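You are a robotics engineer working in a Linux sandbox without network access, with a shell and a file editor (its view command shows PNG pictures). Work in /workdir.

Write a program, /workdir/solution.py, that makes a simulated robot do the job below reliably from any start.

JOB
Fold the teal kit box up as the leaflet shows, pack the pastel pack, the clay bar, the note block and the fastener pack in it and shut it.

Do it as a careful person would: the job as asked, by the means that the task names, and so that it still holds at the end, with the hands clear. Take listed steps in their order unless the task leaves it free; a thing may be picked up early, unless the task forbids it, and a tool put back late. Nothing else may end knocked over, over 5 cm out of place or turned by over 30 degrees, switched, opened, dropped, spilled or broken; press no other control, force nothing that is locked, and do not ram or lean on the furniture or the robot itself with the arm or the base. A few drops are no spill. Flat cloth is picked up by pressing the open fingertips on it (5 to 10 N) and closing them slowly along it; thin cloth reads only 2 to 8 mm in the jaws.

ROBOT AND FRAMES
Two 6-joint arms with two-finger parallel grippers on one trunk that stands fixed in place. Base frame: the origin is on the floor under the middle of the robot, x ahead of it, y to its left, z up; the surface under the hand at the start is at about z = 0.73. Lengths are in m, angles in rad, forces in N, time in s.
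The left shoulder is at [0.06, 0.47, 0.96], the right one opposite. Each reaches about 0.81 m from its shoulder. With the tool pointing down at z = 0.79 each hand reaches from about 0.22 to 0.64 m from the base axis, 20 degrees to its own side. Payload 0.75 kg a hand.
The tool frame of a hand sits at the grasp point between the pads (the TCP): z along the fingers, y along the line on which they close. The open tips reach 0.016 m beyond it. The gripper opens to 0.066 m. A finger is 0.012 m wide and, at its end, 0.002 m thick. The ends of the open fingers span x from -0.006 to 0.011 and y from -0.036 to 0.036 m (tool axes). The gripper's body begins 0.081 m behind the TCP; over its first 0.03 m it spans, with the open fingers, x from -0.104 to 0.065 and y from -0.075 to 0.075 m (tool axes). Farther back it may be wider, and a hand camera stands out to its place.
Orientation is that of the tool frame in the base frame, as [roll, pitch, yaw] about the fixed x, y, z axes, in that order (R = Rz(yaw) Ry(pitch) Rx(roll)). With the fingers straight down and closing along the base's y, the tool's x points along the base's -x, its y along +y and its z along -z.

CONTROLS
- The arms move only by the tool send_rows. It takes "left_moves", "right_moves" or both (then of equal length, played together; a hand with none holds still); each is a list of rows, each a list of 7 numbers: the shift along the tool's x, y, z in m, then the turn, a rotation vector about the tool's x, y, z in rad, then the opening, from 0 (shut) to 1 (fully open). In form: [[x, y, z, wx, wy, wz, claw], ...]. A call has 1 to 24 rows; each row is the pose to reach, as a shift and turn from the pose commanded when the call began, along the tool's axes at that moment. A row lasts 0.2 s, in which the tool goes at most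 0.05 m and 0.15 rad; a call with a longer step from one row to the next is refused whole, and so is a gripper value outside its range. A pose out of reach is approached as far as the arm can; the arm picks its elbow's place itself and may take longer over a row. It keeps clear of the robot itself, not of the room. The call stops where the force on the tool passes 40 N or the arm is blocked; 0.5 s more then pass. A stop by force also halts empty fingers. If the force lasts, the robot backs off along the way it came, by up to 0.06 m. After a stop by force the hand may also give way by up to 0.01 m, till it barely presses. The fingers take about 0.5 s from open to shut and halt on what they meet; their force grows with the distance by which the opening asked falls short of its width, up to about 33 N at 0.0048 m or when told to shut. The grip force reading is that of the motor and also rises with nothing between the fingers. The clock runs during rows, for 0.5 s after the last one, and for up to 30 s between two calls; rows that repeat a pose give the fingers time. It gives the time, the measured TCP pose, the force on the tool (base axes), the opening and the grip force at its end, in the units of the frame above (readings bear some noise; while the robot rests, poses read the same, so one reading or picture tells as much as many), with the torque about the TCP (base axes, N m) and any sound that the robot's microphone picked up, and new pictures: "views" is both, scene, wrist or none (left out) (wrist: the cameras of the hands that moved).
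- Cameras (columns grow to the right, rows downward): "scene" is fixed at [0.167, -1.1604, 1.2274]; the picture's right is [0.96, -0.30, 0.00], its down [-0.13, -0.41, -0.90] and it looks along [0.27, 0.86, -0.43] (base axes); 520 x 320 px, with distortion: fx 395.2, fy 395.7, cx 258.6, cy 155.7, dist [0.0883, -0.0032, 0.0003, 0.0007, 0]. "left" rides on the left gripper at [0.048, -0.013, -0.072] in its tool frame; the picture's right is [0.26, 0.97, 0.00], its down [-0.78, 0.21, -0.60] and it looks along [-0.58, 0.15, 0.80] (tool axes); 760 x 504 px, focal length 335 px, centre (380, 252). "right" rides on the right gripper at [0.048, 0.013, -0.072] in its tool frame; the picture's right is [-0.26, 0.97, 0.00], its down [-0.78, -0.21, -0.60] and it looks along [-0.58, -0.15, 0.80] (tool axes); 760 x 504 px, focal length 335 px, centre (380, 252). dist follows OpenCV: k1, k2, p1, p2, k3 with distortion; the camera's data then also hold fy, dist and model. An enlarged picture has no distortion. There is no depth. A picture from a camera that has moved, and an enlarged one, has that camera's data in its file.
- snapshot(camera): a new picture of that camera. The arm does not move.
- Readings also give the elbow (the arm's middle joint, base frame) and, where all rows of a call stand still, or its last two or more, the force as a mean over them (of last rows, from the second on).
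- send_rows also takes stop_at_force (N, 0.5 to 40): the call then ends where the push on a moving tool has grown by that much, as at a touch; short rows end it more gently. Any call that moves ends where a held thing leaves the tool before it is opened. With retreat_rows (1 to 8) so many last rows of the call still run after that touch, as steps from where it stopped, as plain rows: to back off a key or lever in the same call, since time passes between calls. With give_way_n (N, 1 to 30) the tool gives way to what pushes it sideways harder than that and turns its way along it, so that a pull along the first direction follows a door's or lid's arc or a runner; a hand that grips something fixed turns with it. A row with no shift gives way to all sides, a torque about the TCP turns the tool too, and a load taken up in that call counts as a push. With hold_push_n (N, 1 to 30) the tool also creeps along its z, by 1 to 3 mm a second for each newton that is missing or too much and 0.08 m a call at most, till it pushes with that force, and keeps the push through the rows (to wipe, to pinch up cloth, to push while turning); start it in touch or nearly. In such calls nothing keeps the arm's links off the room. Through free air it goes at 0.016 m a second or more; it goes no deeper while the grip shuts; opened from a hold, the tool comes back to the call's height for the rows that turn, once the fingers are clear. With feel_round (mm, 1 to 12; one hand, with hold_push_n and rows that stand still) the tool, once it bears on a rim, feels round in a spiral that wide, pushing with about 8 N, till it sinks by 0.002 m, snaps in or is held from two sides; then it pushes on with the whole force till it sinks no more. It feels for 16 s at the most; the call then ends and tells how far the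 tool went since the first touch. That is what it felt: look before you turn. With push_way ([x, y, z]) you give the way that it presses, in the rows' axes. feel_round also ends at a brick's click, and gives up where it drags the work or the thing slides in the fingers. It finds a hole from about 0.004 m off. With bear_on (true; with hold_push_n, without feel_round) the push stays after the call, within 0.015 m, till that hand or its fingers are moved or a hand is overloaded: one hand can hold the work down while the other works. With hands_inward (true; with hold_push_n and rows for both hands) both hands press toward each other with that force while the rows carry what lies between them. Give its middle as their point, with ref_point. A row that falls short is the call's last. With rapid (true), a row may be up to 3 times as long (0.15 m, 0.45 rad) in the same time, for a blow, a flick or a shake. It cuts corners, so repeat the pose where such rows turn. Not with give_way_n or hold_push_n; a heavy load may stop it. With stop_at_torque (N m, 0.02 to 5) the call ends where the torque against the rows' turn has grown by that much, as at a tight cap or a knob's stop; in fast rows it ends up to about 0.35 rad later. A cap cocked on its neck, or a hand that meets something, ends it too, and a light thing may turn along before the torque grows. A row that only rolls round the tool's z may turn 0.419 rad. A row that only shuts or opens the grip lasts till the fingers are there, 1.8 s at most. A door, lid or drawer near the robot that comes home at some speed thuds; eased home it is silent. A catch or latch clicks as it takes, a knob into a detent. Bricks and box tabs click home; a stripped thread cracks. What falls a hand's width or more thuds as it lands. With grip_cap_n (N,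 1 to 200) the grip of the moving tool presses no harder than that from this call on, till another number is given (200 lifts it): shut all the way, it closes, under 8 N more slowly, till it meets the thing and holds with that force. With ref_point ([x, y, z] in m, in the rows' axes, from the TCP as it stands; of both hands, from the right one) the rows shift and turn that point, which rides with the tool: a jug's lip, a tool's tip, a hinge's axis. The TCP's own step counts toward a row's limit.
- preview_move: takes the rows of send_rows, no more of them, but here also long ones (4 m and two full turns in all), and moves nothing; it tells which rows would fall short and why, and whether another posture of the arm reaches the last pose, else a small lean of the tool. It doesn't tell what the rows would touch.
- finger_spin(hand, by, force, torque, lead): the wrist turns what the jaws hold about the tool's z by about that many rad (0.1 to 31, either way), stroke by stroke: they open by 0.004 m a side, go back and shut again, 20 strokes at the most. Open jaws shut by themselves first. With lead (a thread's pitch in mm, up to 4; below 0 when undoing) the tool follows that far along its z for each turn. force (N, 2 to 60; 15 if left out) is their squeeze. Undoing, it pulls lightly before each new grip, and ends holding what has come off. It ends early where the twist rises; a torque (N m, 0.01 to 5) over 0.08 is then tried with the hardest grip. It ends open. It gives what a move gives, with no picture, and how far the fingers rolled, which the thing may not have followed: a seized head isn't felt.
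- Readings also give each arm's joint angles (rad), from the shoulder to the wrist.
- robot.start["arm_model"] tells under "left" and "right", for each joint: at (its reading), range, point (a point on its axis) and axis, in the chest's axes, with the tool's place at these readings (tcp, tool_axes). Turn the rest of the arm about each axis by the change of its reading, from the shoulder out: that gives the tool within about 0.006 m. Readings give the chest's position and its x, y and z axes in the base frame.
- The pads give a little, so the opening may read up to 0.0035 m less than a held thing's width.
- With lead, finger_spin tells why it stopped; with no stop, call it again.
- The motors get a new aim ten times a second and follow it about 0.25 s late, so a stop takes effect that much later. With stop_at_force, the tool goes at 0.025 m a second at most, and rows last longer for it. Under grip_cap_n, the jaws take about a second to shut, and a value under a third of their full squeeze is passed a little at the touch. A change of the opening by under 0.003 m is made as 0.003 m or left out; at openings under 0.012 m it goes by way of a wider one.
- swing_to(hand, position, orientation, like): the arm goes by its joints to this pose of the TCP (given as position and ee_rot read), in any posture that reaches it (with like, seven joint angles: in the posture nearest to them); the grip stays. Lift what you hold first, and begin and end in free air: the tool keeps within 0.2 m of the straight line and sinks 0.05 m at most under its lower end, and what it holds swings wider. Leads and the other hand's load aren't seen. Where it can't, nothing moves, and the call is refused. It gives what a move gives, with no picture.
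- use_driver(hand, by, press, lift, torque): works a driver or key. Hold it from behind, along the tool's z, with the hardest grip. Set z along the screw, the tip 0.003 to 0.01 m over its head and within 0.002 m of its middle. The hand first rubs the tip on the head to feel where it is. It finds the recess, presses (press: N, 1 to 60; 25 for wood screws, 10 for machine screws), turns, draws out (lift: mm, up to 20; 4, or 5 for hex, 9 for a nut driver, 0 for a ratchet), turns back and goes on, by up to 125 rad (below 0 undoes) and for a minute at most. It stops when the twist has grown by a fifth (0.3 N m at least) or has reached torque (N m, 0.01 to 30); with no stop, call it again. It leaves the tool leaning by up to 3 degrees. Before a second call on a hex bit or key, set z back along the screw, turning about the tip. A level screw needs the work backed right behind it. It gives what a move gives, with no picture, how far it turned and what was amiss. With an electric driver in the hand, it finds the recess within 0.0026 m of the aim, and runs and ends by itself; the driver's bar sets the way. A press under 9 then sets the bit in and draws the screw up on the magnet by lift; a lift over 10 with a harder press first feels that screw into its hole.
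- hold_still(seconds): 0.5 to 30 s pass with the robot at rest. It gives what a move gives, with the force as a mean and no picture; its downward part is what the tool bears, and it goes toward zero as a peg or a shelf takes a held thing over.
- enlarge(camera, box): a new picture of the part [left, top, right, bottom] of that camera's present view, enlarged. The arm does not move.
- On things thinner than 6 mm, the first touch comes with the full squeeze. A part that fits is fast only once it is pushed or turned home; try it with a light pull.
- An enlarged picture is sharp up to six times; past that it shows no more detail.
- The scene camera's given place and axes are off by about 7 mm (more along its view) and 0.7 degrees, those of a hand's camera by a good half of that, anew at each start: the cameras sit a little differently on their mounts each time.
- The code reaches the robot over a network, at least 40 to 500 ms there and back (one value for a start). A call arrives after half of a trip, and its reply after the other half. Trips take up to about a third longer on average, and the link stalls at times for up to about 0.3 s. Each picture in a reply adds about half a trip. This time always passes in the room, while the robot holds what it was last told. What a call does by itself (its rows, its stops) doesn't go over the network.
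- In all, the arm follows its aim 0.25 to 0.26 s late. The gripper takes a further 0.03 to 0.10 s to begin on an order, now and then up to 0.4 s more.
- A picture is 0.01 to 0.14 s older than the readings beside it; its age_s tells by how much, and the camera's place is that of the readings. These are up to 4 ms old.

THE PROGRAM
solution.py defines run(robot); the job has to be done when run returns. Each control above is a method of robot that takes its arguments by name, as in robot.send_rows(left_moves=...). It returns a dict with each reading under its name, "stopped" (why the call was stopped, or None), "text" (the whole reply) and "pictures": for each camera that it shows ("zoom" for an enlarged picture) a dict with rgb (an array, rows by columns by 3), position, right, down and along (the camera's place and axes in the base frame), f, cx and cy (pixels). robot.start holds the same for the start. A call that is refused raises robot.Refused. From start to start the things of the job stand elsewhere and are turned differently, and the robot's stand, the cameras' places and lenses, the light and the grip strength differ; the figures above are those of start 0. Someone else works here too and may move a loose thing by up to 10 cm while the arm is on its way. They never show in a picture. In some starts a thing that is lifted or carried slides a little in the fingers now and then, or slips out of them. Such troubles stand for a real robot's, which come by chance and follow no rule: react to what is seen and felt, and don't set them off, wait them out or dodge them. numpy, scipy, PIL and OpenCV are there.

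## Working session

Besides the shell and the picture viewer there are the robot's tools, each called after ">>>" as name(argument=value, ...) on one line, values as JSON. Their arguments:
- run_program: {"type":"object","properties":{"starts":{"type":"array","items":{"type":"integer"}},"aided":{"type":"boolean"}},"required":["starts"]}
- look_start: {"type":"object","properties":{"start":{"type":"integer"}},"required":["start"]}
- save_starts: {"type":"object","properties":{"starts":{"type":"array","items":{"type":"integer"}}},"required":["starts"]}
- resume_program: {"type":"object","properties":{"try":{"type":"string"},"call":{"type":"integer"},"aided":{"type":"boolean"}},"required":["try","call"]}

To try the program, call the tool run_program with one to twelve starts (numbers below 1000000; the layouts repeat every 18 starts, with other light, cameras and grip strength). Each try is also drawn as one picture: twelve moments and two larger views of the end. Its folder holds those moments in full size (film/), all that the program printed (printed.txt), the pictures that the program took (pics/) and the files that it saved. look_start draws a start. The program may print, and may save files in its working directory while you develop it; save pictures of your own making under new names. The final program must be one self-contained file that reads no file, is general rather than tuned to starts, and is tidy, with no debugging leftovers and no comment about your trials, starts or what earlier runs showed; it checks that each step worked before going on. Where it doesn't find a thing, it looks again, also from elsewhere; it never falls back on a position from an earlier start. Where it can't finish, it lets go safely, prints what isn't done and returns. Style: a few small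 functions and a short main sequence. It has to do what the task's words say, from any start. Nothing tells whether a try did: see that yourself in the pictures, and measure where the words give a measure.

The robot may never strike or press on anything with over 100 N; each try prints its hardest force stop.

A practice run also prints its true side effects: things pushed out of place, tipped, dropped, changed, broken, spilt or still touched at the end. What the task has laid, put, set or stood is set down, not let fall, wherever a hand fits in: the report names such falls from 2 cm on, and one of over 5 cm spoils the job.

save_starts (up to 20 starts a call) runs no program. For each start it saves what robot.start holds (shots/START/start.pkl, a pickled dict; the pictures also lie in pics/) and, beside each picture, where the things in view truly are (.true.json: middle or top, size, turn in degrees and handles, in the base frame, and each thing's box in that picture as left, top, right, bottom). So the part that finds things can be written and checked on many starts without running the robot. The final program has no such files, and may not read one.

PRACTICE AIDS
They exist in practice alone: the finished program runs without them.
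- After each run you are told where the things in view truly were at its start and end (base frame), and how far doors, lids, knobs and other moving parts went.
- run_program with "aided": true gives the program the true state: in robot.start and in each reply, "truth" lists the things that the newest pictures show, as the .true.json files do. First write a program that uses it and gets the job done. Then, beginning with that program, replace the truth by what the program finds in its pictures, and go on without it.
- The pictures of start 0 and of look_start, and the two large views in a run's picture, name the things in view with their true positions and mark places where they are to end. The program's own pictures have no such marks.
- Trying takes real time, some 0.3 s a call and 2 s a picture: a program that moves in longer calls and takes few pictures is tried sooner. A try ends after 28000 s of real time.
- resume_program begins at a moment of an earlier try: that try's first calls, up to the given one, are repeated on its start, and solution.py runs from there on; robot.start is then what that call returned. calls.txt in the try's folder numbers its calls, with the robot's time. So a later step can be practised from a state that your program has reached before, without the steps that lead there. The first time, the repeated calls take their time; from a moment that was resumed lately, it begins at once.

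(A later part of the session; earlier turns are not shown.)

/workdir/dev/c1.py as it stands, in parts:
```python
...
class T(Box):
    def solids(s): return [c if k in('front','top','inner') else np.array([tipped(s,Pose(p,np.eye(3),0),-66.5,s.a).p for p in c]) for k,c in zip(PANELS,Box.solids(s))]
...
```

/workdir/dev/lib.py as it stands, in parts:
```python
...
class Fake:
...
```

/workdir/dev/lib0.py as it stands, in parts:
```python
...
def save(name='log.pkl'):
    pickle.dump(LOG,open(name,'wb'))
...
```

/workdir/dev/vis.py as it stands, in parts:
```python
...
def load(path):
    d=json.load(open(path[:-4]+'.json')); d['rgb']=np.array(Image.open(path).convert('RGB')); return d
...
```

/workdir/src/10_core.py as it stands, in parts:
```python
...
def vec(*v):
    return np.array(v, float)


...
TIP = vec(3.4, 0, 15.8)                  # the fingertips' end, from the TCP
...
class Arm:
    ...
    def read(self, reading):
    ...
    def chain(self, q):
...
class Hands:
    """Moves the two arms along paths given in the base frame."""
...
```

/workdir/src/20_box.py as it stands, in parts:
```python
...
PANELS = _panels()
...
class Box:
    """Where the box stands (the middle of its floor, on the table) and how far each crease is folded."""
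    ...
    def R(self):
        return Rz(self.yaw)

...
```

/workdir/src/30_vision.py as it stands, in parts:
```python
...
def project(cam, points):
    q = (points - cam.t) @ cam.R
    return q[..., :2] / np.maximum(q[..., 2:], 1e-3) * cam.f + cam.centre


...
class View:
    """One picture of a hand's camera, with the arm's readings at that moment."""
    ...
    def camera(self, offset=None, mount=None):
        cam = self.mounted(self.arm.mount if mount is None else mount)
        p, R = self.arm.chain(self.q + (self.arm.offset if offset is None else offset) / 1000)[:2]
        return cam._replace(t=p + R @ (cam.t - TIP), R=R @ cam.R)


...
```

```bash
cd /workdir && cat src/30_vision.py src/40_survey.py src/45_track.py dev/debug.py dev/e17.py
```

```text
# ---------------------------------------------------------------- pictures

Camera = namedtuple("Camera", "t R f centre")
MOUNTS = {s: (vec(48.3, -12.8 * s, -72.4), Rotation.from_matrix(
    [[0.256 * s, -0.7756, -0.577], [0.9667, 0.2055 * s, 0.1526 * s], [0, -0.5969, 0.8023]]).as_matrix()) for s in (1, -1)}


def project(cam, points):
    q = (points - cam.t) @ cam.R
    return q[..., :2] / np.maximum(q[..., 2:], 1e-3) * cam.f + cam.centre


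def onto_level(cam, pixels, z):
    rays = np.c_[(pixels - cam.centre) / cam.f, np.ones(len(pixels))] @ cam.R.T
    return cam.t + rays * ((z - cam.t[2]) / np.minimum(rays[:, 2:], -1e-3))


def sample(image, pixels, how=cv2.INTER_LINEAR):
    q = (pixels - 0.5).astype(np.float32).reshape(len(pixels), -1, 2)
    return cv2.remap(image, q[..., 0], q[..., 1], how)


def draw(cam, shape, solids):
    """The mask that these convex solids cover."""
    mask = np.zeros(shape[:2], np.uint8)
    for corners in solids:
        depth = (corners - cam.t) @ cam.R[:, 2] - 10
        near, far = depth < 0, depth >= 0
        if far.any():
            f = (depth[far, None] / (depth[far, None] - depth[None, near]))[..., None]
            cut = corners[far, None] * (1 - f) + corners[None, near] * f
            pixels = project(cam, np.vstack([corners[far], cut.reshape(-1, 3)]))
            cv2.fillConvexPoly(mask, cv2.convexHull(np.round((pixels - 0.5) * 8).astype(np.int32)), 1, shift=3)
    return mask


def tealness(rgb):
    cold = (rgb[..., 1] + rgb[..., 2]) / 2
    return (cold - rgb[..., 0]) / (cold + rgb[..., 0] + 8)


class View:
    """One picture of a hand's camera, with the arm's readings at that moment."""

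    def __init__(self, hands, arm):
        picture = hands.robot.snapshot(camera=arm.name)["pictures"][arm.name]
        self.arm, self.q, self.width = arm, arm.q, arm.width
        self.rgb = cv2.GaussianBlur(picture["rgb"].astype(np.float32), (0, 0), 0.8)
        self.f, self.centre = picture["f"], vec(picture["cx"], picture["cy"])

    def mounted(self, mount):
        """The camera in the frame of the TCP."""
        t, R = MOUNTS[self.arm.side]
        return Camera(t + mount[:3], rotv(mount[3:] / 1000) @ R, self.f, self.centre)

    def camera(self, offset=None, mount=None):
        cam = self.mounted(self.arm.mount if mount is None else mount)
        p, R = self.arm.chain(self.q + (self.arm.offset if offset is None else offset) / 1000)[:2]
        return cam._replace(t=p + R @ (cam.t - TIP), R=R @ cam.R)


def nudged(cam, x):
    return cam._replace(t=cam.t + x[:3], R=rotv(x[3:6] / 1000) @ cam.R)


def steepest(level, allowed, reach):
    """For profiles sampled every half pixel from -reach-5 to reach+5: where the best allowed rise is, or nan."""
    i = np.arange(10, level.shape[1] - 10)
    at = i / 2 - reach - 5
    before, rise, after = (level[:, i + d + 1] - level[:, i + d - 1] for d in (-1, 0, 1))
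    score = np.where(allowed(i) & (rise >= before) & (rise >= after), rise / (level[:, i + 6] + 1), 0)
    best = (np.arange(len(level)), (score * np.exp(-0.5 * (at / reach) ** 2)).argmax(1))
    fine = 0.25 * (before - after)[best] / np.minimum((before - 2 * rise + after)[best], -1e-6)
    return np.where(score[best] > 0.05, at[best[1]] + fine, np.nan)


def profiles(image, pixels, normals, reach):
    return sample(image, pixels[:, None] + normals[:, None] * np.arange(-reach - 5, reach + 5.1, 0.5)[:, None])


def across(cam, points, directions):
    """Pixels of the points, and unit normals there to lines in these directions."""
    pixels = project(cam, points)
    d = project(cam, points + 0.1 * directions) - pixels
    return pixels, d[:, ::-1] * (1, -1) / (np.linalg.norm(d, axis=1)[:, None] + 1e-9)


def finger_edges(width):
    """Points, directions and sides of the fingers' outline as the hand's camera sees it, in the frame of the TCP."""
    rows = []
    for s in (1, -1):
        y = width / 2 + 0.14
        rows += [(8.27 + 0.206 * d, s * (y + 2.3 + 0.425 * d), 15.6 - d, 0.206, 0.425 * s, -1, s) for d in np.linspace(2, 26, 14)]
        rows += [(x, s * y, 15.6, 1, 0, 0, s) for x in np.linspace(0, 6.8, 8)]
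        rows += [(-1.5 - 0.347 * d, s * (y + 0.094 * d), 15.6 - d, -0.347, 0.094 * s, -1, s) for d in np.linspace(2, 50, 18)]
    rows = np.array(rows)
    return rows[:, :3], rows[:, 3:6], rows[:, 6]


def match_fingers(views, mount, reach):
    """Finds the open fingers' outline in the mean of the views; gives the residuals as a function of the mount."""
    view, bright = views[0], np.mean([v.rgb.max(2) for v in views], 0)
    points, directions, side = finger_edges(view.width)
    cam = view.mounted(mount)
    pixels, normals = across(cam, points, directions)
    inside = project(cam, np.c_[side * 0 + 4, side * (view.width / 2 + 2), side * 0])
    normals *= np.sign(np.sum((pixels - inside) * normals, 1))[:, None]
    level = profiles(bright, pixels, normals, reach)
    shift = steepest(level, lambda i: level[:, i + 5] > 1.5 * level[:, i - 5] + 8, reach)
    ok = np.isfinite(shift)
    target = np.sum(pixels * normals, 1)[ok] + shift[ok]
    return lambda m: np.sum(project(view.mounted(m), points[ok]) * normals[ok], 1) - target


def outline(cam, shape, box):
    """The box's outer edge in a picture: panel numbers, points on the blank and outward normals in the picture."""
    panel, flat = RIM[:, 0].astype(int), np.c_[RIM[:, 1:3], np.zeros(len(RIM))]
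    middle = box.place(panel, flat)
    pixels, normals = across(cam, middle, box.place(panel, flat + np.c_[RIM[:, 3:], flat[:, 2]]) - middle)
    upper = np.sign(np.sum((project(cam, box.place(panel, flat + (0, 0, 1))) - pixels) * normals, 1))
    mask, found = draw(cam, shape, box.solids()), []
    for s in (1, -1):
        points = np.c_[flat[:, :2], s * upper * CARD / 2]
        pixels = project(cam, box.place(panel, points))
        covered = sample(mask, pixels[:, None] + s * normals[:, None] * vec(-2, 2, 4, 6)[:, None], cv2.INTER_NEAREST)
        ok = ((covered == (1, 0, 0, 0)).all(1) & ((middle - cam.t) @ cam.R[:, 2] > 25)
              & (pixels > 8).all(1) & (pixels < vec(shape[1], shape[0]) - 8).all(1))
        found.append((panel[ok], points[ok], s * normals[ok]))
    return [np.concatenate(part) for part in zip(*found)]


def match_box(view, cam, box, reach):
    """Finds the edge between teal card and lighter ground; gives the residuals as a function of camera and box."""
    panel, points, normals = outline(cam, view.rgb.shape, box)
    if not len(panel):
        return lambda c, b: np.zeros(0)
    pixels = project(cam, box.place(panel, points))
    colours = profiles(view.rgb, pixels, normals, reach)
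    red, teal = colours[..., 0], tealness(colours)
    shift = steepest(red, lambda i: ((np.maximum(teal[:, i - 6], teal[:, i - 10]) > 0.17) & (teal[:, i + 6] < 0.12)
                                     & (red[:, i + 4] > 1.6 * red[:, i - 4]) & (red[:, i + 6] > 45)), reach)
    ok = np.isfinite(shift)
    target = np.sum(pixels * normals, 1)[ok] + shift[ok]
    return lambda c, b: np.sum(project(c, b.place(panel[ok], points[ok])) * normals[ok], 1) - target


def register(view, box):
    """Matches one view of the flat blank, with the camera's pose free; None if it does not fit."""
    start, x = view.camera(), np.zeros(6)
    for reach in (40, 30, 20, 12, 6, 3):
        match = match_box(view, nudged(start, x), box, reach)
        x, _, r = gauss_newton(lambda y: match(nudged(start, y), box), x, vec(12, 12, 8, 50, 50, 50), 0, reach / 4, 4)
    return match if (np.abs(r) < 1).sum() > max(50, 0.6 * len(r)) else None


def calibrate(hands, views, box):
    """Fits joint offsets, camera mounts and the blank's place to the views; gives the blank."""
    arms = (hands.left, hands.right)
    fingers = {}
    for arm in arms:
        own = [v for v in views if v.arm is arm]
        for reach in (25, 14, 8, 4, 3):
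            fingers[arm] = match_fingers(own, arm.mount, reach)
            arm.mount = gauss_newton(fingers[arm], arm.mount, vec(3, 3, 3, 5, 5, 5), 0, reach / 4)[0]
    matches = [(v, m) for v in views if (m := register(v, box))]
    if min(sum(v.arm is arm for v, _ in matches) for arm in arms) < 3:
        raise Failed("the blank is not seen well enough")

    def residual(x):
        part = {arm: x[4 + 12 * i:16 + 12 * i] for i, arm in enumerate(arms)}
        return np.concatenate([m(v.camera(*np.split(part[v.arm], 2)), Box(*x[:4])) for v, m in matches]
                              + [3 * fingers[arm](part[arm][6:]) for arm in arms])

    mean = np.r_[box.x, box.y, box.yaw, box.z, np.zeros(24)]
    sigma = np.r_[20, 20, 5, 3, np.tile([15, 10, 10, 40, 40, 40, 3, 3, 3, 5, 5, 5], 2)]
    x = mean + np.r_[np.zeros(10), hands.left.mount, np.zeros(6), hands.right.mount]
    for scale in (20, 4, 1.5):
        x, _, r = gauss_newton(residual, x, sigma, mean, scale, 2)
    hands.left.offset, hands.left.mount, hands.right.offset, hands.right.mount = np.split(x[4:], 4)
    DEBUG("calibrated", len(matches), len(views), np.median(np.abs(r)), x.round(1))
    return Box(*x[:4])


# ---------------------------------------------------------------- finding the blank

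def axes(toward, lean, camera):
    """Tool axes: the wrist leans by `lean` to the heading `toward`, the camera's side faces the heading `camera`."""
    return Rz(toward) @ Ry(lean) @ Rz(camera - toward - 180) @ DOWN


def looking_at(point, R, distance):
    """The pose with these axes from which the camera sees the point past the open fingers."""
    return Pose(point - R @ (unit((-0.3, 0, 0.95)) * distance + vec(48, 0, -72) - TIP), R, OPEN)


def park(hands, arm):
    hands.swing(arm, Pose(vec(290, 370 * arm.side, 1040), axes(0, 0, 180), OPEN))


def survey(hands, box):
    """Takes views of the blank from many postures of both arms, and calibrates on them."""
    views = []
    looks = {hands.right: ((0, 15, 180, 290), (-90, 20, 120, 250), (-90, 25, -110, 230), (180, 10, -150, 200),
                           (90, 15, 170, 220), (-150, 30, 150, 230), (0, 25, -140, 260)),
             hands.left: ((90, 25, 180, 290), (60, 35, 110, 250), (110, 35, -150, 230), (130, 35, 150, 210),
                          (90, 45, 90, 230), (45, 35, 170, 250), (100, 30, 60, 280))}
    for arm, other in ((hands.right, hands.left), (hands.left, hands.right)):
        park(hands, other)
        for toward, lean, camera, distance in looks[arm]:
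            for toward_arm in range(0, 200, 20):
                target = box.origin + box.R @ vec(30, 0, 0) + vec(0, toward_arm * arm.side, 0)
                pose = looking_at(target, axes(toward, lean, camera), distance)
                q = arm.solve(pose.p, pose.R)
                if q is not None and q[2] > 0.55:
                    hands.swing(arm, pose)
                    hands.stay(arm)
                    views.append(View(hands, arm))
                    break
    return calibrate(hands, views, box)


# ---------------------------------------------------------------- following the box

def card_map(view):
    """At a quarter of the size: +1 on teal card, -1 on light ground, 0 where something dark hides both."""
    rgb = cv2.resize(view.rgb, None, fx=0.25, fy=0.25, interpolation=cv2.INTER_AREA)
    teal = tealness(rgb)
    card = (teal > 0.2) & (np.abs(rgb[..., 1] - rgb[..., 2]) < 0.25 * rgb.max(2))
    return card.astype(float) - (~card & (rgb.max(2) > 70))


def overlap(maps, box):
    solids = box.solids()
    return sum(np.sum(draw(cam, card.shape, solids) * card) for cam, card in maps)


def search(views, box, loose):
    """Coarse place of the box and angles of the loose creases (name: range), by the area that it covers."""
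    maps = [(c._replace(f=c.f / 4, centre=c.centre / 4), card_map(v)) for v in views for c in [v.camera()]]
    for step in (32, 16, 8, 4, 2):
        while True:
            moved = [Box(box.x + x, box.y + y, box.yaw + turned / 2, box.z, box.folds)
                     for x, y, turned in step * np.vstack([np.zeros(3), np.eye(3), -np.eye(3)])]
            best = int(np.argmax([overlap(maps, b) for b in moved]))
            box = moved[best]
            if best == 0:
                break
        for name, (low, high) in loose.items() if step in (8, 2) else ():
            now = box.folds.get(name, 0)
            box = max((box.folded({name: a}) for a in [now, *np.arange(low, high + 1, 6)]),
                      key=lambda b: overlap(maps, b) - 0.15 * abs(b.folds[name] - now))
    return box


def fit(views, box, loose):
    """Fits the box's place and its creases to the views' edges; gives the box and how sure each angle is."""
    box = search(views, box, loose)
    names = [name for name in PANELS if name in loose or box.folds.get(name, 0)]
    cams = [v.camera() for v in views]

    def unpack(x):
        return (Box(x[0], x[1], x[2], box.z, dict(zip(names, x[3:]))),
                [nudged(cam, y) for cam, y in zip(cams, x[3 + len(names):].reshape(-1, 6))])

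    x = mean = np.r_[box.x, box.y, box.yaw, [box.folds.get(name, 0) for name in names], np.zeros(6 * len(views))]
    sigma = np.r_[10, 10, 5, [12 if name in loose else 3 for name in names], np.tile([0.5] * 3 + [2] * 3, len(views))]
    for reach in (12, 6, 3):
        guess, seen_from = unpack(x)
        matches = [match_box(v, cam, guess, reach) for v, cam in zip(views, seen_from)]

        def residual(y):
            b, c = unpack(y)
            return np.concatenate([match(cam, b) for match, cam in zip(matches, c)])

        x, covariance, r = gauss_newton(residual, x, sigma, mean, reach / 4, 2)
    found = unpack(x)[0]
    found.doubt = dict(zip(names, np.sqrt(np.diag(covariance))[3:]))
    found.support = int((np.abs(r) < 1).sum())
    DEBUG_FIT(views, box, loose, found, r)
    return found


def view_from(hands, arm, point, heading, slant=35, distance=300):
    """A view of the point from this heading, `slant` off the vertical."""
    for lean in (slant - 26, slant - 34, slant - 42):
        R = axes(heading, lean, heading)
        pose = Pose(point + Rz(heading) @ Ry(slant) @ vec(0, 0, distance) - R @ (MOUNTS[arm.side][0] - TIP), R, OPEN)
        q = arm.solve(pose.p, pose.R)
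        if q is not None and q[2] > 0.45:
            break
    hands.swing(arm, pose)
    hands.stay(arm)
    return View(hands, arm)


def observe(hands, box, loose={}, centre=(0, 0, 0), headings=(-130, 155)):
    """Looks at the box with the right hand and gives it as it stands now."""
    point = box.origin + box.R @ vec(*centre)
    return fit([view_from(hands, hands.right, point, heading) for heading in headings], box, loose)


# ---- development only
import pickle, base64, time, re, zlib
np.set_printoptions(precision=1,suppress=True,linewidth=200)
def DEBUG(*a): print(*[round(float(x),2) if isinstance(x,(float,np.floating)) else x for x in a])
class Spy:
    def __init__(s,robot,n=0):
        s._r=robot; s.start=robot.start; s.Refused=robot.Refused; s.n=n; s.truth={}; s.last=robot.start; s._note(robot.start)
    def _note(s,r):
        for t in r.get('truth') or []: s.truth[t['name'].replace('teal kit box ','')]=dict(t,n=s.n)
        for l in r['text'].split('\n'):
            if not re.match(r'(clock|left_|right_|chest|left joints|right joints|stops so far|every row|taken)',l) and l.strip() and 'times; it has' not in l: print('   !',s.n,l[:200])
    def __getattr__(s,k):
        def f(**kw):
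            r=getattr(s._r,k)(**kw); s.n+=1; s._note(r)
            if 'clock' in r: s.last=r
            return r
        return f
def short(n): return ''.join(w[0] for w in n.split()).upper() if n not in('lid','lid flap','front wall','back wall','wall top','inner wall') else n.split()[-1] if n in('lid flap','wall top') else n.split()[0]
SEEN={}
def rep(H,box,tag,cam=None):
    S=H.robot
    if cam: S.snapshot(camera=cam)
    t=S.truth.get('teal kit box'); o=f"[{S.n}] {tag}: "
    o+=' '.join(f"{short(k)}={v['now']:.0f}"+('?' if v['n']<S.n else '') for k,v in sorted(S.truth.items()) if 'now' in v and abs(v["now"]-SEEN.get(k,0))>1.5)
    SEEN.update({k:v["now"] for k,v in S.truth.items() if "now" in v and abs(v["now"]-SEEN.get(k,0))>1.5})
    if t: o+=' box(%.0f %.0f %.0f y%.0f t%.0f)'%(*(np.array(t['centre'])*1000-box.origin),t['yaw']+90-box.yaw,t['tilt'])
    for a in (H.left,H.right):
        p=a.tip(a.q)[0]; e=box.R.T@(p-a.tip(a.goal)[0]); p=box.local(p)
        if p[2]<110: o+=' |%s %.0f %.0f %.1f e %.1f %.1f %.1f F %.0f %.0f %.0f w%.1f g%.0f'%(a.name[0],*p,*e,*(box.R.T@a.force),a.width,getattr(a,'grip',0))
    print(o)
def checkpoint(name,H,**st):
    r=H.robot; H.robot=None; H.heard=''
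    open(f'ck_{name}.pkl','wb').write(pickle.dumps((r.n,H.left.__dict__,H.right.__dict__,{k:(v.__dict__ if isinstance(v,Box) else v) for k,v in st.items()}))); H.robot=r
    print('checkpoint',name,'at call',r.n)
def restore(robot):
    n,l,r,st=pickle.loads(base64.b64decode(CK)); H=Hands(Spy(robot,n)); H.left.__dict__.update(l); H.right.__dict__.update(r); FITS[0]=0
    for a in (H.left,H.right): a.push=a.push+np.zeros(3)
    b=Box(0,0,0); b.__dict__.update(st['box']); st['box']=b
    return H,st
def true_box(S):
    t=S.truth['teal kit box']; return Box(t['centre'][0]*1000,t['centre'][1]*1000,t['yaw']+90)
def shot(H,box,arm,name):
    v=View(H,arm); im=np.ascontiguousarray(v.rgb.astype(np.uint8)); cam=v.camera()
    for c in box.solids():
        if ((c-cam.t)@cam.R[:,2]).min()>5: cv2.polylines(im,[np.round((project(cam,c[len(c)//2:])-.5)*8).astype(np.int32)],True,(255,60,60),1,cv2.LINE_AA,shift=3)
    cv2.imwrite(name+'.png',im[...,::-1]); return v
def zoom(H,box,p=(0,0,20),half=110):
    c=H.robot.start['pictures'].get('scene') if H.robot.start.get('pictures') and 'scene' in H.robot.start['pictures'] else None
    if c is None:
        if not hasattr(H,'_sc'): H._sc=H.robot.snapshot(camera='scene')['pictures']['scene']
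        c=H._sc
    q=((box.origin+box.R@vec(*p))/1000-c['position'])@np.array([c['right'],c['down'],c['along']]).T
    x,y=q[:2]/q[2]*c['f']+(c['cx'],c['cy']); w=half/1000/q[2]*c['f']
    H.robot.enlarge(camera='scene',box=[int(max(0,x-w*1.6)),int(max(0,y-w)),int(min(520,x+w*1.6)),int(min(320,y+w))])
FITS=[0]
def overlay(v,box):
    im=np.ascontiguousarray(v.rgb.astype(np.uint8)); cam=v.camera()
    for c in box.solids():
        if ((c-cam.t)@cam.R[:,2]).min()>5: cv2.polylines(im,[np.round((project(cam,(c[len(c)//2:]+c[:len(c)//2])/2)-.5)*8).astype(np.int32)],True,(255,60,60),1,cv2.LINE_AA,shift=3)
    return im
def pname(k): return k if isinstance(k,str) else short(('left ' if k[1]>0 else 'right ')+k[0].replace('wing','lid wing'))
def DEBUG_FIT(views,box,loose,found,r):
    FITS[0]+=1; n=FITS[0]
    print(f'  fit{n}: {found.x:.1f} {found.y:.1f} {found.yaw:.1f}',' '.join(f'{pname(k)}={a:.0f}~{found.doubt[k]:.0f}' for k,a in found.folds.items() if k in loose or abs(a)>2),f'n={found.support}/{len(r)}')
    if globals().get('OFFLINE'): return
    cv2.imwrite(f'fit{n:02d}.jpg',np.hstack([overlay(v,found) for v in views])[...,::-1])
    pickle.dump(([(cv2.imencode('.png',v.rgb.round().astype(np.uint8))[1],tuple(v.camera())) for v in views],box.__dict__,loose),open(f'fit{n:02d}.pkl','wb'))
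LOG=[]
def DEBUG_LOG(H,r):
    for a in (H.left,H.right): LOG.append((a.name,a.q,a.refine(a.sent[0]+a.sent[1]@TIP,a.sent[1],a.q),a.goal,a.force,vec(*r[a.name+'_ft_torque'])))
    pickle.dump(LOG,open('log.pkl','wb'))
def run(robot):
    H,st=restore(robot); box=st['box']; L,Rr=H.left,H.right
    out=[]
    for i,(cam,gap) in enumerate(((180,2),(-90,2),(-90,66),(90,66))):
        p=Pose(vec(380,-130,900),axes(0,0,cam),gap); H.swing(Rr,p); H.stay(Rr,gap,4)
        if i==0:
            R=axes(90,55,90); H.swing(L,Pose(vec(380,170,1010)-R@(MOUNTS[1][0]-TIP),R,OPEN)); H.stay(L)
        v=View(H,L); out.append((v.rgb.astype(np.uint8),tuple(v.camera()),Rr.tip(Rr.q),gap))
    pickle.dump(out,open('shape.pkl','wb'))
```

```bash
cd /workdir && cat dev/clear.py dev/lib.py dev/mont.py; ls runs/035_start7 runs/035_start7/pics runs/035_start7/film; tail -40 runs/035_start7/printed.txt | cut -c1-330
```

```text
exec(open('/workdir/dev/lib.py').read())
from scipy.spatial import ConvexHull
import itertools
def _bx(x,y,z): return np.array(list(itertools.product(x,y,z)),float)
def hand_solids(pose):
    pr=lambda P,w: np.array([(x,y,-d) for x,d in P for y in (-w,w)],float)
    S={'rail':_bx((-20,15),(-76,76),(-113,-90)),'cam':pr(((18,100),(18,105),(52,108),(62,96),(50,86)),22),
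       'mount':pr(((-42,135),(-42,150),(-80,155),(-108,140),(-103,113),(-95,112)),32),'wrist':_bx((-42,20),(-35,35),(-230,-113))}
    for s in (1,-1):
        S['f+' if s>0 else 'f-']=np.array([(x,s*(pose.gap/2+y),-d) for d,xs,ys in ((0,(-4.9,4.9),(0,2.3)),(58,(-28,22),(4.5,27)),(90,(-22,15),(4.5,30))) for x in xs for y in ys])
    return {k:v@pose.R.T+pose.p for k,v in S.items()}
def cloud(c,step=2.5):
    h=ConvexHull(c); out=[]
    for i,j in {tuple(sorted(e)) for t in h.simplices for e in itertools.combinations(t,2)}:
        n=int(np.linalg.norm(c[i]-c[j])/step)+2; out.append(c[i]+np.linspace(0,1,n)[:,None]*(c[j]-c[i]))
    return np.vstack(out),np.unique(h.equations.round(6),axis=0)
def dist(a,b):
    return min((a[0]@b[1][:,:3].T+b[1][:,3]).max(1).min(),(b[0]@a[1][:,:3].T+a[1][:,3]).max(1).min())
def gaps(pose,box=None,other=None,limit=8):
    A={k:cloud(v) for k,v in hand_solids(pose).items()}; B={}
    if box: B.update({pname(k):cloud(v) for k,v in zip(PANELS,box.solids())})
    if other: B.update({'o.'+k:cloud(v) for k,v in hand_solids(other).items()})
    B['platform']=cloud(_bx((-100,180),(-600,600),(600,833)),10)
    r={(a,b):dist(A[a],B[b]) for a in A for b in B}
    r.update({(a,'table'):A[a][0][:,2].min()-730 for a in A})
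    return ' '.join(f'{a}/{b}={d:.0f}' for (a,b),d in sorted(r.items(),key=lambda t:t[1]) if d<(limit+12 if b[:2] in('o.','pl') else limit))
def render(items,name='m.png',centre=(380,-150,790),scale=1.1):
    """items: list of (box,[poses]); three orthographic views each"""
    rows=[]
    for box,poses in items:
        sol=[(v,(150,150,0)) for v in box.solids()]+[(v,c) for p,c in zip(poses,((60,60,220),(220,90,60),(60,160,60))) for v in hand_solids(p).values()]
        ims=[]
        for ax,up in (((0,-1,0),(1,0,0)),((1,0,0),(0,0,1)),((0,-1,0),(0,0,1))):
            im=np.full((380,500,3),255,np.uint8); M=np.array([ax,-vec(*up)]).T; dep=np.cross(ax,up)
            for v,c in sorted(sol,key=lambda s:(s[0]@dep).mean()):
                h=cv2.convexHull(np.round((v-centre)@M*scale+(250,190 if up[0] else 270)).astype(np.int32)); o=im.copy(); cv2.fillConvexPoly(o,h,c); im=cv2.addWeighted(o,.35,im,.65,0); cv2.polylines(im,[h],True,c,1,cv2.LINE_AA)
            ims.append(im)
        rows.append(np.hstack(ims))
    cv2.imwrite(name,np.vstack(rows))
_EQ={}
def local_eq(gap):
    if gap not in _EQ: _EQ[gap]={k:np.unique(ConvexHull(v).equations.round(6),axis=0) for k,v in hand_solids(Pose(np.zeros(3),np.eye(3),gap)).items()}
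    return _EQ[gap]
def clearance(pose,pts):
    q=(pts-pose.p)@pose.R
    return {k:(q@e[:,:3].T+e[:,3]).max(1).min() for k,e in local_eq(pose.gap).items()}
def box_pts(boxes,skip=('floor',),step=5):
    P=np.vstack([cloud(v,step)[0] for b in boxes for k,v in zip(PANELS,b.solids()) if k not in skip]); P=P[P[:,2]>737]
    return np.unique((P/2).round(),axis=0)*2
def hand_pts(poses): return np.unique((np.vstack([cloud(v,8)[0] for p in poses for v in hand_solids(p).values()])/4).round(),axis=0)*4
import glob
for _f in sorted(glob.glob('/workdir/src/*.py'))+['/workdir/dev/debug.py']: exec(compile(open(_f).read(),_f,'exec'))
class Fake:
    def __init__(s,start): s.start=pickle.load(open(f'/workdir/shots/{start}/start.pkl','rb'))
def layout(s):
    import json
    t={}
    for c in ('scene','left','right'): t.update({x['name']:x for x in json.load(open(f'/workdir/shots/{s}/pics/000_{c}.true.json'))['things']})
    b=t['teal kit box']; return Box(b['centre'][0]*1000,b['centre'][1]*1000,b['yaw']+90),t
import sys,glob
from PIL import Image,ImageDraw
def mont(fs,cols,out='/workdir/m.png',scale=1.0):
    ims=[Image.open(f).convert('RGB') for f in fs]
    w=int(max(i.width for i in ims)*scale);h=int(max(i.height for i in ims)*scale)
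    W=Image.new('RGB',(w*cols,h*((len(ims)+cols-1)//cols)))
    for k,(i,f) in enumerate(zip(ims,fs)):
        i=i.resize((int(i.width*scale),int(i.height*scale)),Image.LANCZOS)
        ImageDraw.Draw(i).text((3,3),f.split('/')[-1][:-4],fill=(255,255,0))
        W.paste(i,((k%cols)*w,(k//cols)*h))
    W.save(out)
if __name__=='__main__':
    cols=int(sys.argv[1]); sc=float(sys.argv[2])
    mont(sys.argv[3:],cols,scale=sc)
runs/035_start7:
calls.txt
ck_creased.pkl
ck_hooked.pkl
ck_rolled.pkl
film
film.png
fit01.jpg
fit01.pkl
log.pkl
pics
printed.txt
solution.py

runs/035_start7/film:
00_428s.png
01_452s.png
02_465s.png
03_465s.png
04_493s.png
05_504s.png
06_532s.png
07_532s.png
08_547s.png
09_547s.png
10_578s.png
11_584s.png

runs/035_start7/pics:
227_right.json
227_right.png
245_scene.json
245_scene.png
257_right.json
257_right.png
260_right.json
260_right.png
261_scene.json
261_scene.png
273_scene.json
273_scene.png
276_scene.json
276_scene.png
281_right.json
281_right.png
283_right.json
283_right.png
285_right.json
285_right.png
287_right.json
287_right.png
289_right.json
289_right.png
291_right.json
291_right.png
293_right.json
293_right.png
295_right.json
295_right.png
297_right.json
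297_right.png
299_right.json
299_right.png
301_right.json
301_right.png
305_right.json
305_right.png
[200] tipped: front=53 LFE=83 LS=84 RFE=83 RS=85 box(-30 -5 54 y0 t53) |l -85 -16 5.5 e -2.6 -1.4 1.5 F -3 10 26 w1.0 g0 |r -24 -86 93.1 e 1.3 -2.2 -3.6 F 6 5 -7 w1.9 g33
  fit1: 379.0 -124.5 -0.0 front=28~1 LS=85~1 LFE=80~3 RS=85~1 RFE=81~3 n=302/333
[214] seen: front=29 box(-7 -2 1 y0 t0)
checkpoint creased at call 216
[224] preload: front=30 box(-6 -4 -0 y0 t0) |l 20 10 2.9 e -1.7 -1.7 -1.1 F -3 5 22 w0.3 g0 |r -112 -42 30.0 e -0.0 -0.2 -0.3 F -5 -4 2 w65.9 g1
[226] turned: front=91 inner=8 LFE=97 LS=82 RFE=96 RS=81 top=11 box(-5 -4 -0 y0 t0) |l 21 10 2.9 e -1.5 -1.8 -1.1 F -4 4 22 w0.3 g0 |r -23 -45 86.5 e 2.6 -0.3 1.8 F -7 -4 4 w65.9 g1
[229] after2: front=53 inner=1 LFE=83 RFE=83 top=1 box(-5 -4 -0 y0 t0) |l 21 10 2.9 e -1.0 -2.3 -1.1 F -3 7 22 w0.3 g0 |r -103 -43 101.6 e -0.7 -0.3 1.0 F -1 -1 -5 w65.6 g0
checkpoint hooked at call 229
[234] (70, 4.4, 4.4): front=75 LFE=86 LS=80 RFE=86 box(-5 -4 -0 y0 t0) |l 21 10 2.8 e -1.0 -2.4 -1.2 F -4 6 22 w0.3 g0 |r -100 -42 77.4 e 2.2 -0.4 1.2 F -1 -0 -4 w19.8 g0
[236] (90, 10, 10): front=92 inner=8 LFE=101 RFE=100 top=10 box(-5 -4 -0 y0 t0) |l 21 10 2.8 e -0.8 -2.4 -1.2 F -2 5 21 w0.3 g0 |r -77 -41 75.1 e 2.2 -0.7 0.7 F -6 -5 3 w49.6 g0
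[238] (90, 25, 20): inner=13 LFE=107 RFE=106 top=29 box(-5 -4 -0 y0 t0) |l 21 10 2.8 e -0.8 -2.5 -1.2 F -3 5 22 w0.3 g0 |r -65 -40 67.1 e 5.3 -1.0 1.6 F -4 -2 6 w59.8 g0
[240] (90, 40, 32): LFE=104 RFE=104 top=54 box(-5 -4 -0 y0 t0) |l 21 10 2.8 e -0.7 -2.5 -1.2 F -3 4 21 w0.3 g0 |r -58 -41 51.7 e 3.2 -1.7 -0.4 F -2 -2 9 w60.2 g1
   ! 241 stopped in row 2 (right hand): the force on the tool passed its limit at 40 N (the readings are from after the stop); the commanded pose is now the measured one
[242] (90, 52, 42): front=88 inner=10 LFE=100 LS=84 RFE=100 RS=84 top=71 box(-5 -4 -0 y0 t0) |l 21 9 3.6 e 0.0 0.0 0.0 F -4 5 4 w1.3 g0 |r -58 -41 46.1 e 0.0 0.0 0.0 F -1 0 -1 w59.8 g0
[244] (90, 58, 48): front=91 inner=12 LFE=98 LS=88 RFE=98 RS=88 top=83 box(-4 -3 -0 y1 t0) |l 23 10 4.0 e 2.1 0.9 0.4 F -1 2 1 w1.3 g0 |r -46 -39 39.2 e 2.0 1.2 3.7 F -4 -4 6 w37.1 g0
[246] (90, 68, 56): inner=14 LFE=94 LS=91 RFE=94 RS=91 top=98 box(-4 -3 -0 y1 t0) |l 24 10 4.0 e 2.2 0.8 0.4 F -1 1 1 w1.6 g0 |r -49 -39 31.5 e 1.4 1.6 4.6 F -5 -3 8 w33.3 g0
   ! 247 stopped in row 2 (right hand): the held thing left the tool; the commanded pose is now the measured one
[248] (90, 78, 66): inner=35 LFE=92 RFE=92 box(-3 -3 -0 y1 t0) |l 23 10 3.9 e 0.0 0.0 0.0 F -3 4 1 w1.3 g0 |r -51 -38 27.0 e 0.0 0.0 0.0 F -0 0 2 w25.6 g4
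[250] (90, 86, 78): inner=56 LFE=90 RFE=90 box(-1 -2 -0 y0 t0) |l 23 11 4.1 e 0.1 0.4 0.1 F -3 4 0 w1.6 g0 |r -52 -36 25.5 e 5.5 5.3 10.5 F -5 -6 15 w17.6 g8
[252] (90, 90, 90):  box(-1 -2 -0 y0 t0) |l 23 11 4.2 e 0.2 0.3 0.3 F -1 4 0 w1.6 g0 |r -52 -36 25.1 e 9.8 5.8 11.5 F -2 -3 12 w17.0 g27
[254] shut:  box(-1 -2 -0 y0 t0) |l 23 10 4.3 e 0.2 0.2 0.4 F -1 3 2 w1.6 g0 |r -52 -36 25.1 e 9.8 5.8 11.5 F -2 -4 12 w17.0 g26
[257] rolled: front=54 inner=31 LFE=83 LS=84 RFE=83 RS=84 top=58 box(-10 -9 1 y2 t0) |l 24 10 4.9 e 0.5 -0.6 1.0 F -1 2 0 w1.6 g0 |r -61 -62 96.4 e 0.8 2.1 5.9 F 4 3 -3 w30.1 g0
checkpoint rolled at call 259
```

```bash
cd /workdir && P=runs/035_start7/pics; python3 dev/mont.py 3 0.62 $P/281_right.png $P/285_right.png $P/287_right.png $P/289_right.png $P/293_right.png $P/295_right.png $P/297_right.png $P/301_right.png $P/305_right.png
```

```text
(no output)
```

View /workdir/m.png

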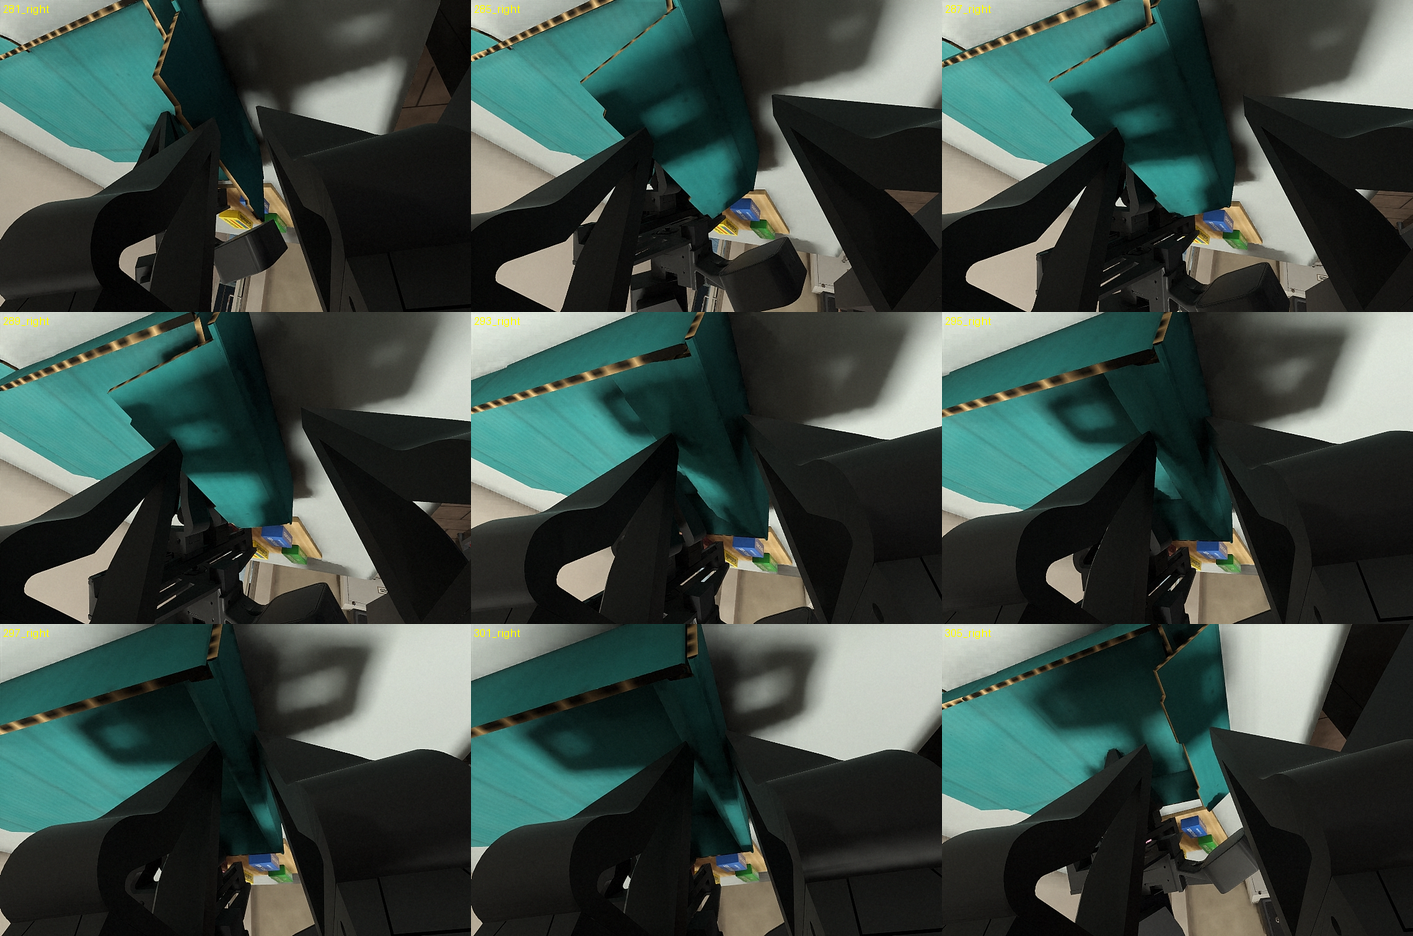

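```bash
cd /workdir && python3 -c "
from PIL import Image, ImageEnhance
P='runs/035_start7/pics/'
ims=[]
for n,b in (('285',(130,0,430,200)),('295',(180,20,480,220)),('297',(200,20,500,220)),('301',(200,20,500,220))):
    im=Image.open(P+n+'_right.png').convert('RGB').crop(b).resize((750,500),Image.LANCZOS)
    im=im.point(lambda v:int(255*(v/255)**0.55)); ims.append(im)
W=Image.new('RGB',(1500,1000))
for i,im in enumerate(ims): W.paste(im,((i%2)*750,(i//2)*500))
W.save('m.png')"; tail -22 runs/035_start7/calls.txt | cut -c1-220
```

```text
238 557.7 s snapshot
239 559.5 s send_rows
240 560.0 s snapshot
241 561.9 s send_rows
242 562.4 s snapshot
243 564.2 s send_rows
244 564.6 s snapshot
245 566.1 s send_rows
246 566.5 s snapshot
247 568.7 s send_rows
248 569.2 s snapshot
249 571.2 s send_rows
250 571.7 s snapshot
251 573.2 s send_rows
252 573.8 s snapshot
253 575.5 s send_rows
254 575.9 s snapshot
255 577.6 s send_rows
256 579.3 s send_rows
257 579.7 s snapshot
258 581.4 s send_rows
259 583.5 s send_rows
```

View /workdir/m.png

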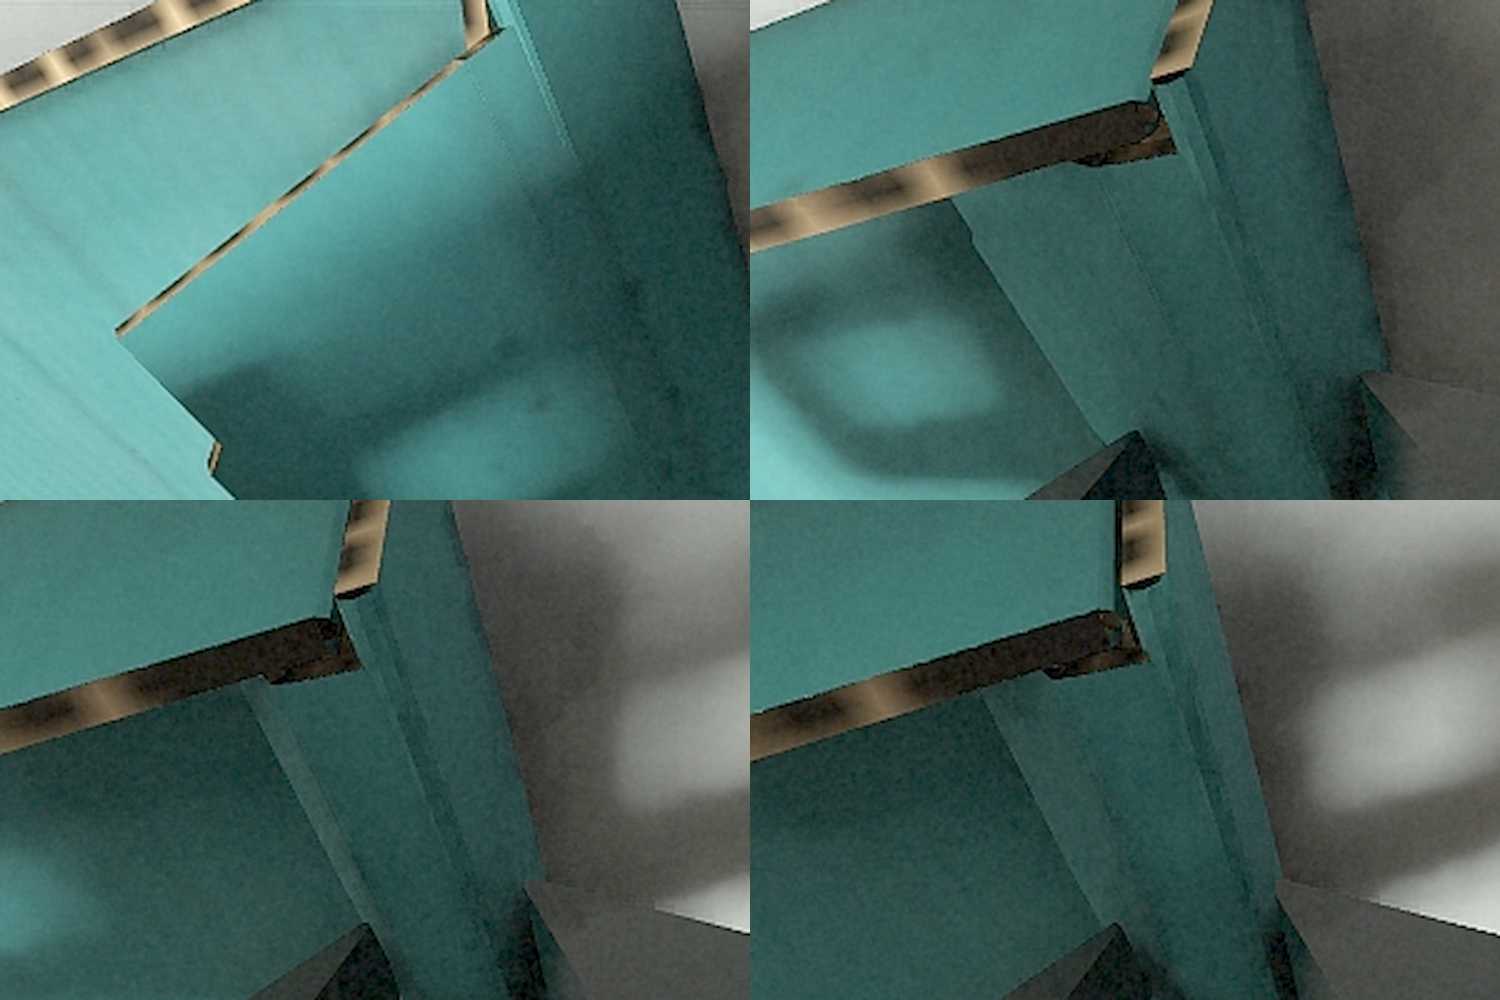

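```bash
cd /workdir && cat > dev/an14.py <<'E'
exec(open('/workdir/dev/lib.py').read())
import json
H=Hands(Fake(7)); n,l,r,st=pickle.load(open('runs/035_start7/ck_hooked.pkl','rb')); H.left.__dict__.update(l); H.right.__dict__.update(r)
b0=Box(0,0,0); b0.__dict__.update(st['box']); print(b0.x,b0.y,b0.yaw,b0.z)
LOG=[x for x in pickle.load(open('runs/035_start7/log.pkl','rb')) if x[0]=='right']
ims=[]
for n,(f,t,i,S,E),d in (('285',(92,29,13,80,107),(0,0)),('293',(91,98,14,91,94),(1,1)),('295',(91,98,35,91,92),(2,1)),('301',(91,98,56,91,90),(4,2))):
    j=json.load(open(f'runs/035_start7/pics/{n}_right.json')); 
    v=View.__new__(View); v.arm=H.right; v.f=335; v.centre=vec(380,252)
    c=j.get('camera',j); pos=vec(*c['position'])*1000
    k=min(range(len(LOG)),key=lambda k:np.linalg.norm((lambda pr:pr[0]+pr[1]@(vec(48,13,-72)-TIP))(H.right.chain(LOG[k][1])[:2])-pos))
    v.q=LOG[k][1]; v.f=c['f']; v.rgb=cv2.imread(f'runs/035_start7/pics/{n}_right.png')[...,::-1]
    b=Box(b0.x+d[0],b0.y+d[1],b0.yaw,b0.z,{**b0.folds,'front':f,'top':t,'inner':i,('side',1):S,('side',-1):S,('front ear',1):E,('front ear',-1):E})
    cam=v.camera(); K=2.2; x0,y0=150,0
    im=cv2.resize(v.rgb[y0:y0+230,x0:x0+340],None,fx=K,fy=K,interpolation=cv2.INTER_CUBIC); im=(255*(im/255)**.55).astype(np.uint8).copy()
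    for name,c in zip(PANELS,b.solids()):
        if name in('inner','top','front',('side',-1)):
            for half,col in ((c[:len(c)//2],(255,60,60)),):
                a=half; P=np.vstack([np.linspace(a[k],a[(k+1)%len(a)],30) for k in range(len(a))]); P=P[(P-cam.t)@cam.R[:,2]>20]
                for p in (project(cam,P)-(x0,y0))*K: cv2.circle(im,(int(p[0]),int(p[1])),1,(255,60,60) if name!='top' else (255,255,0),-1)
    ims.append(im)
cv2.imwrite('m.png',np.vstack([np.hstack(ims[:2]),np.hstack(ims[2:])])[...,::-1])
E
python3 dev/an14.py; cat runs/035_start7/pics/301_right.json | head -c 600
```

```text
378.95996951518515 -124.51647003156555 -0.029713686291755758 731.3869459541891
{"position": [0.3047, -0.2355, 0.8277], "right": [-0.9379, 0.3323, 0.0996], "down": [0.2744, 0.5351, 0.799], "along": [0.2122, 0.7767, -0.5931], "f": 335.3, "cx": 380.0, "cy": 252.0, "age_s": 0.039}
```

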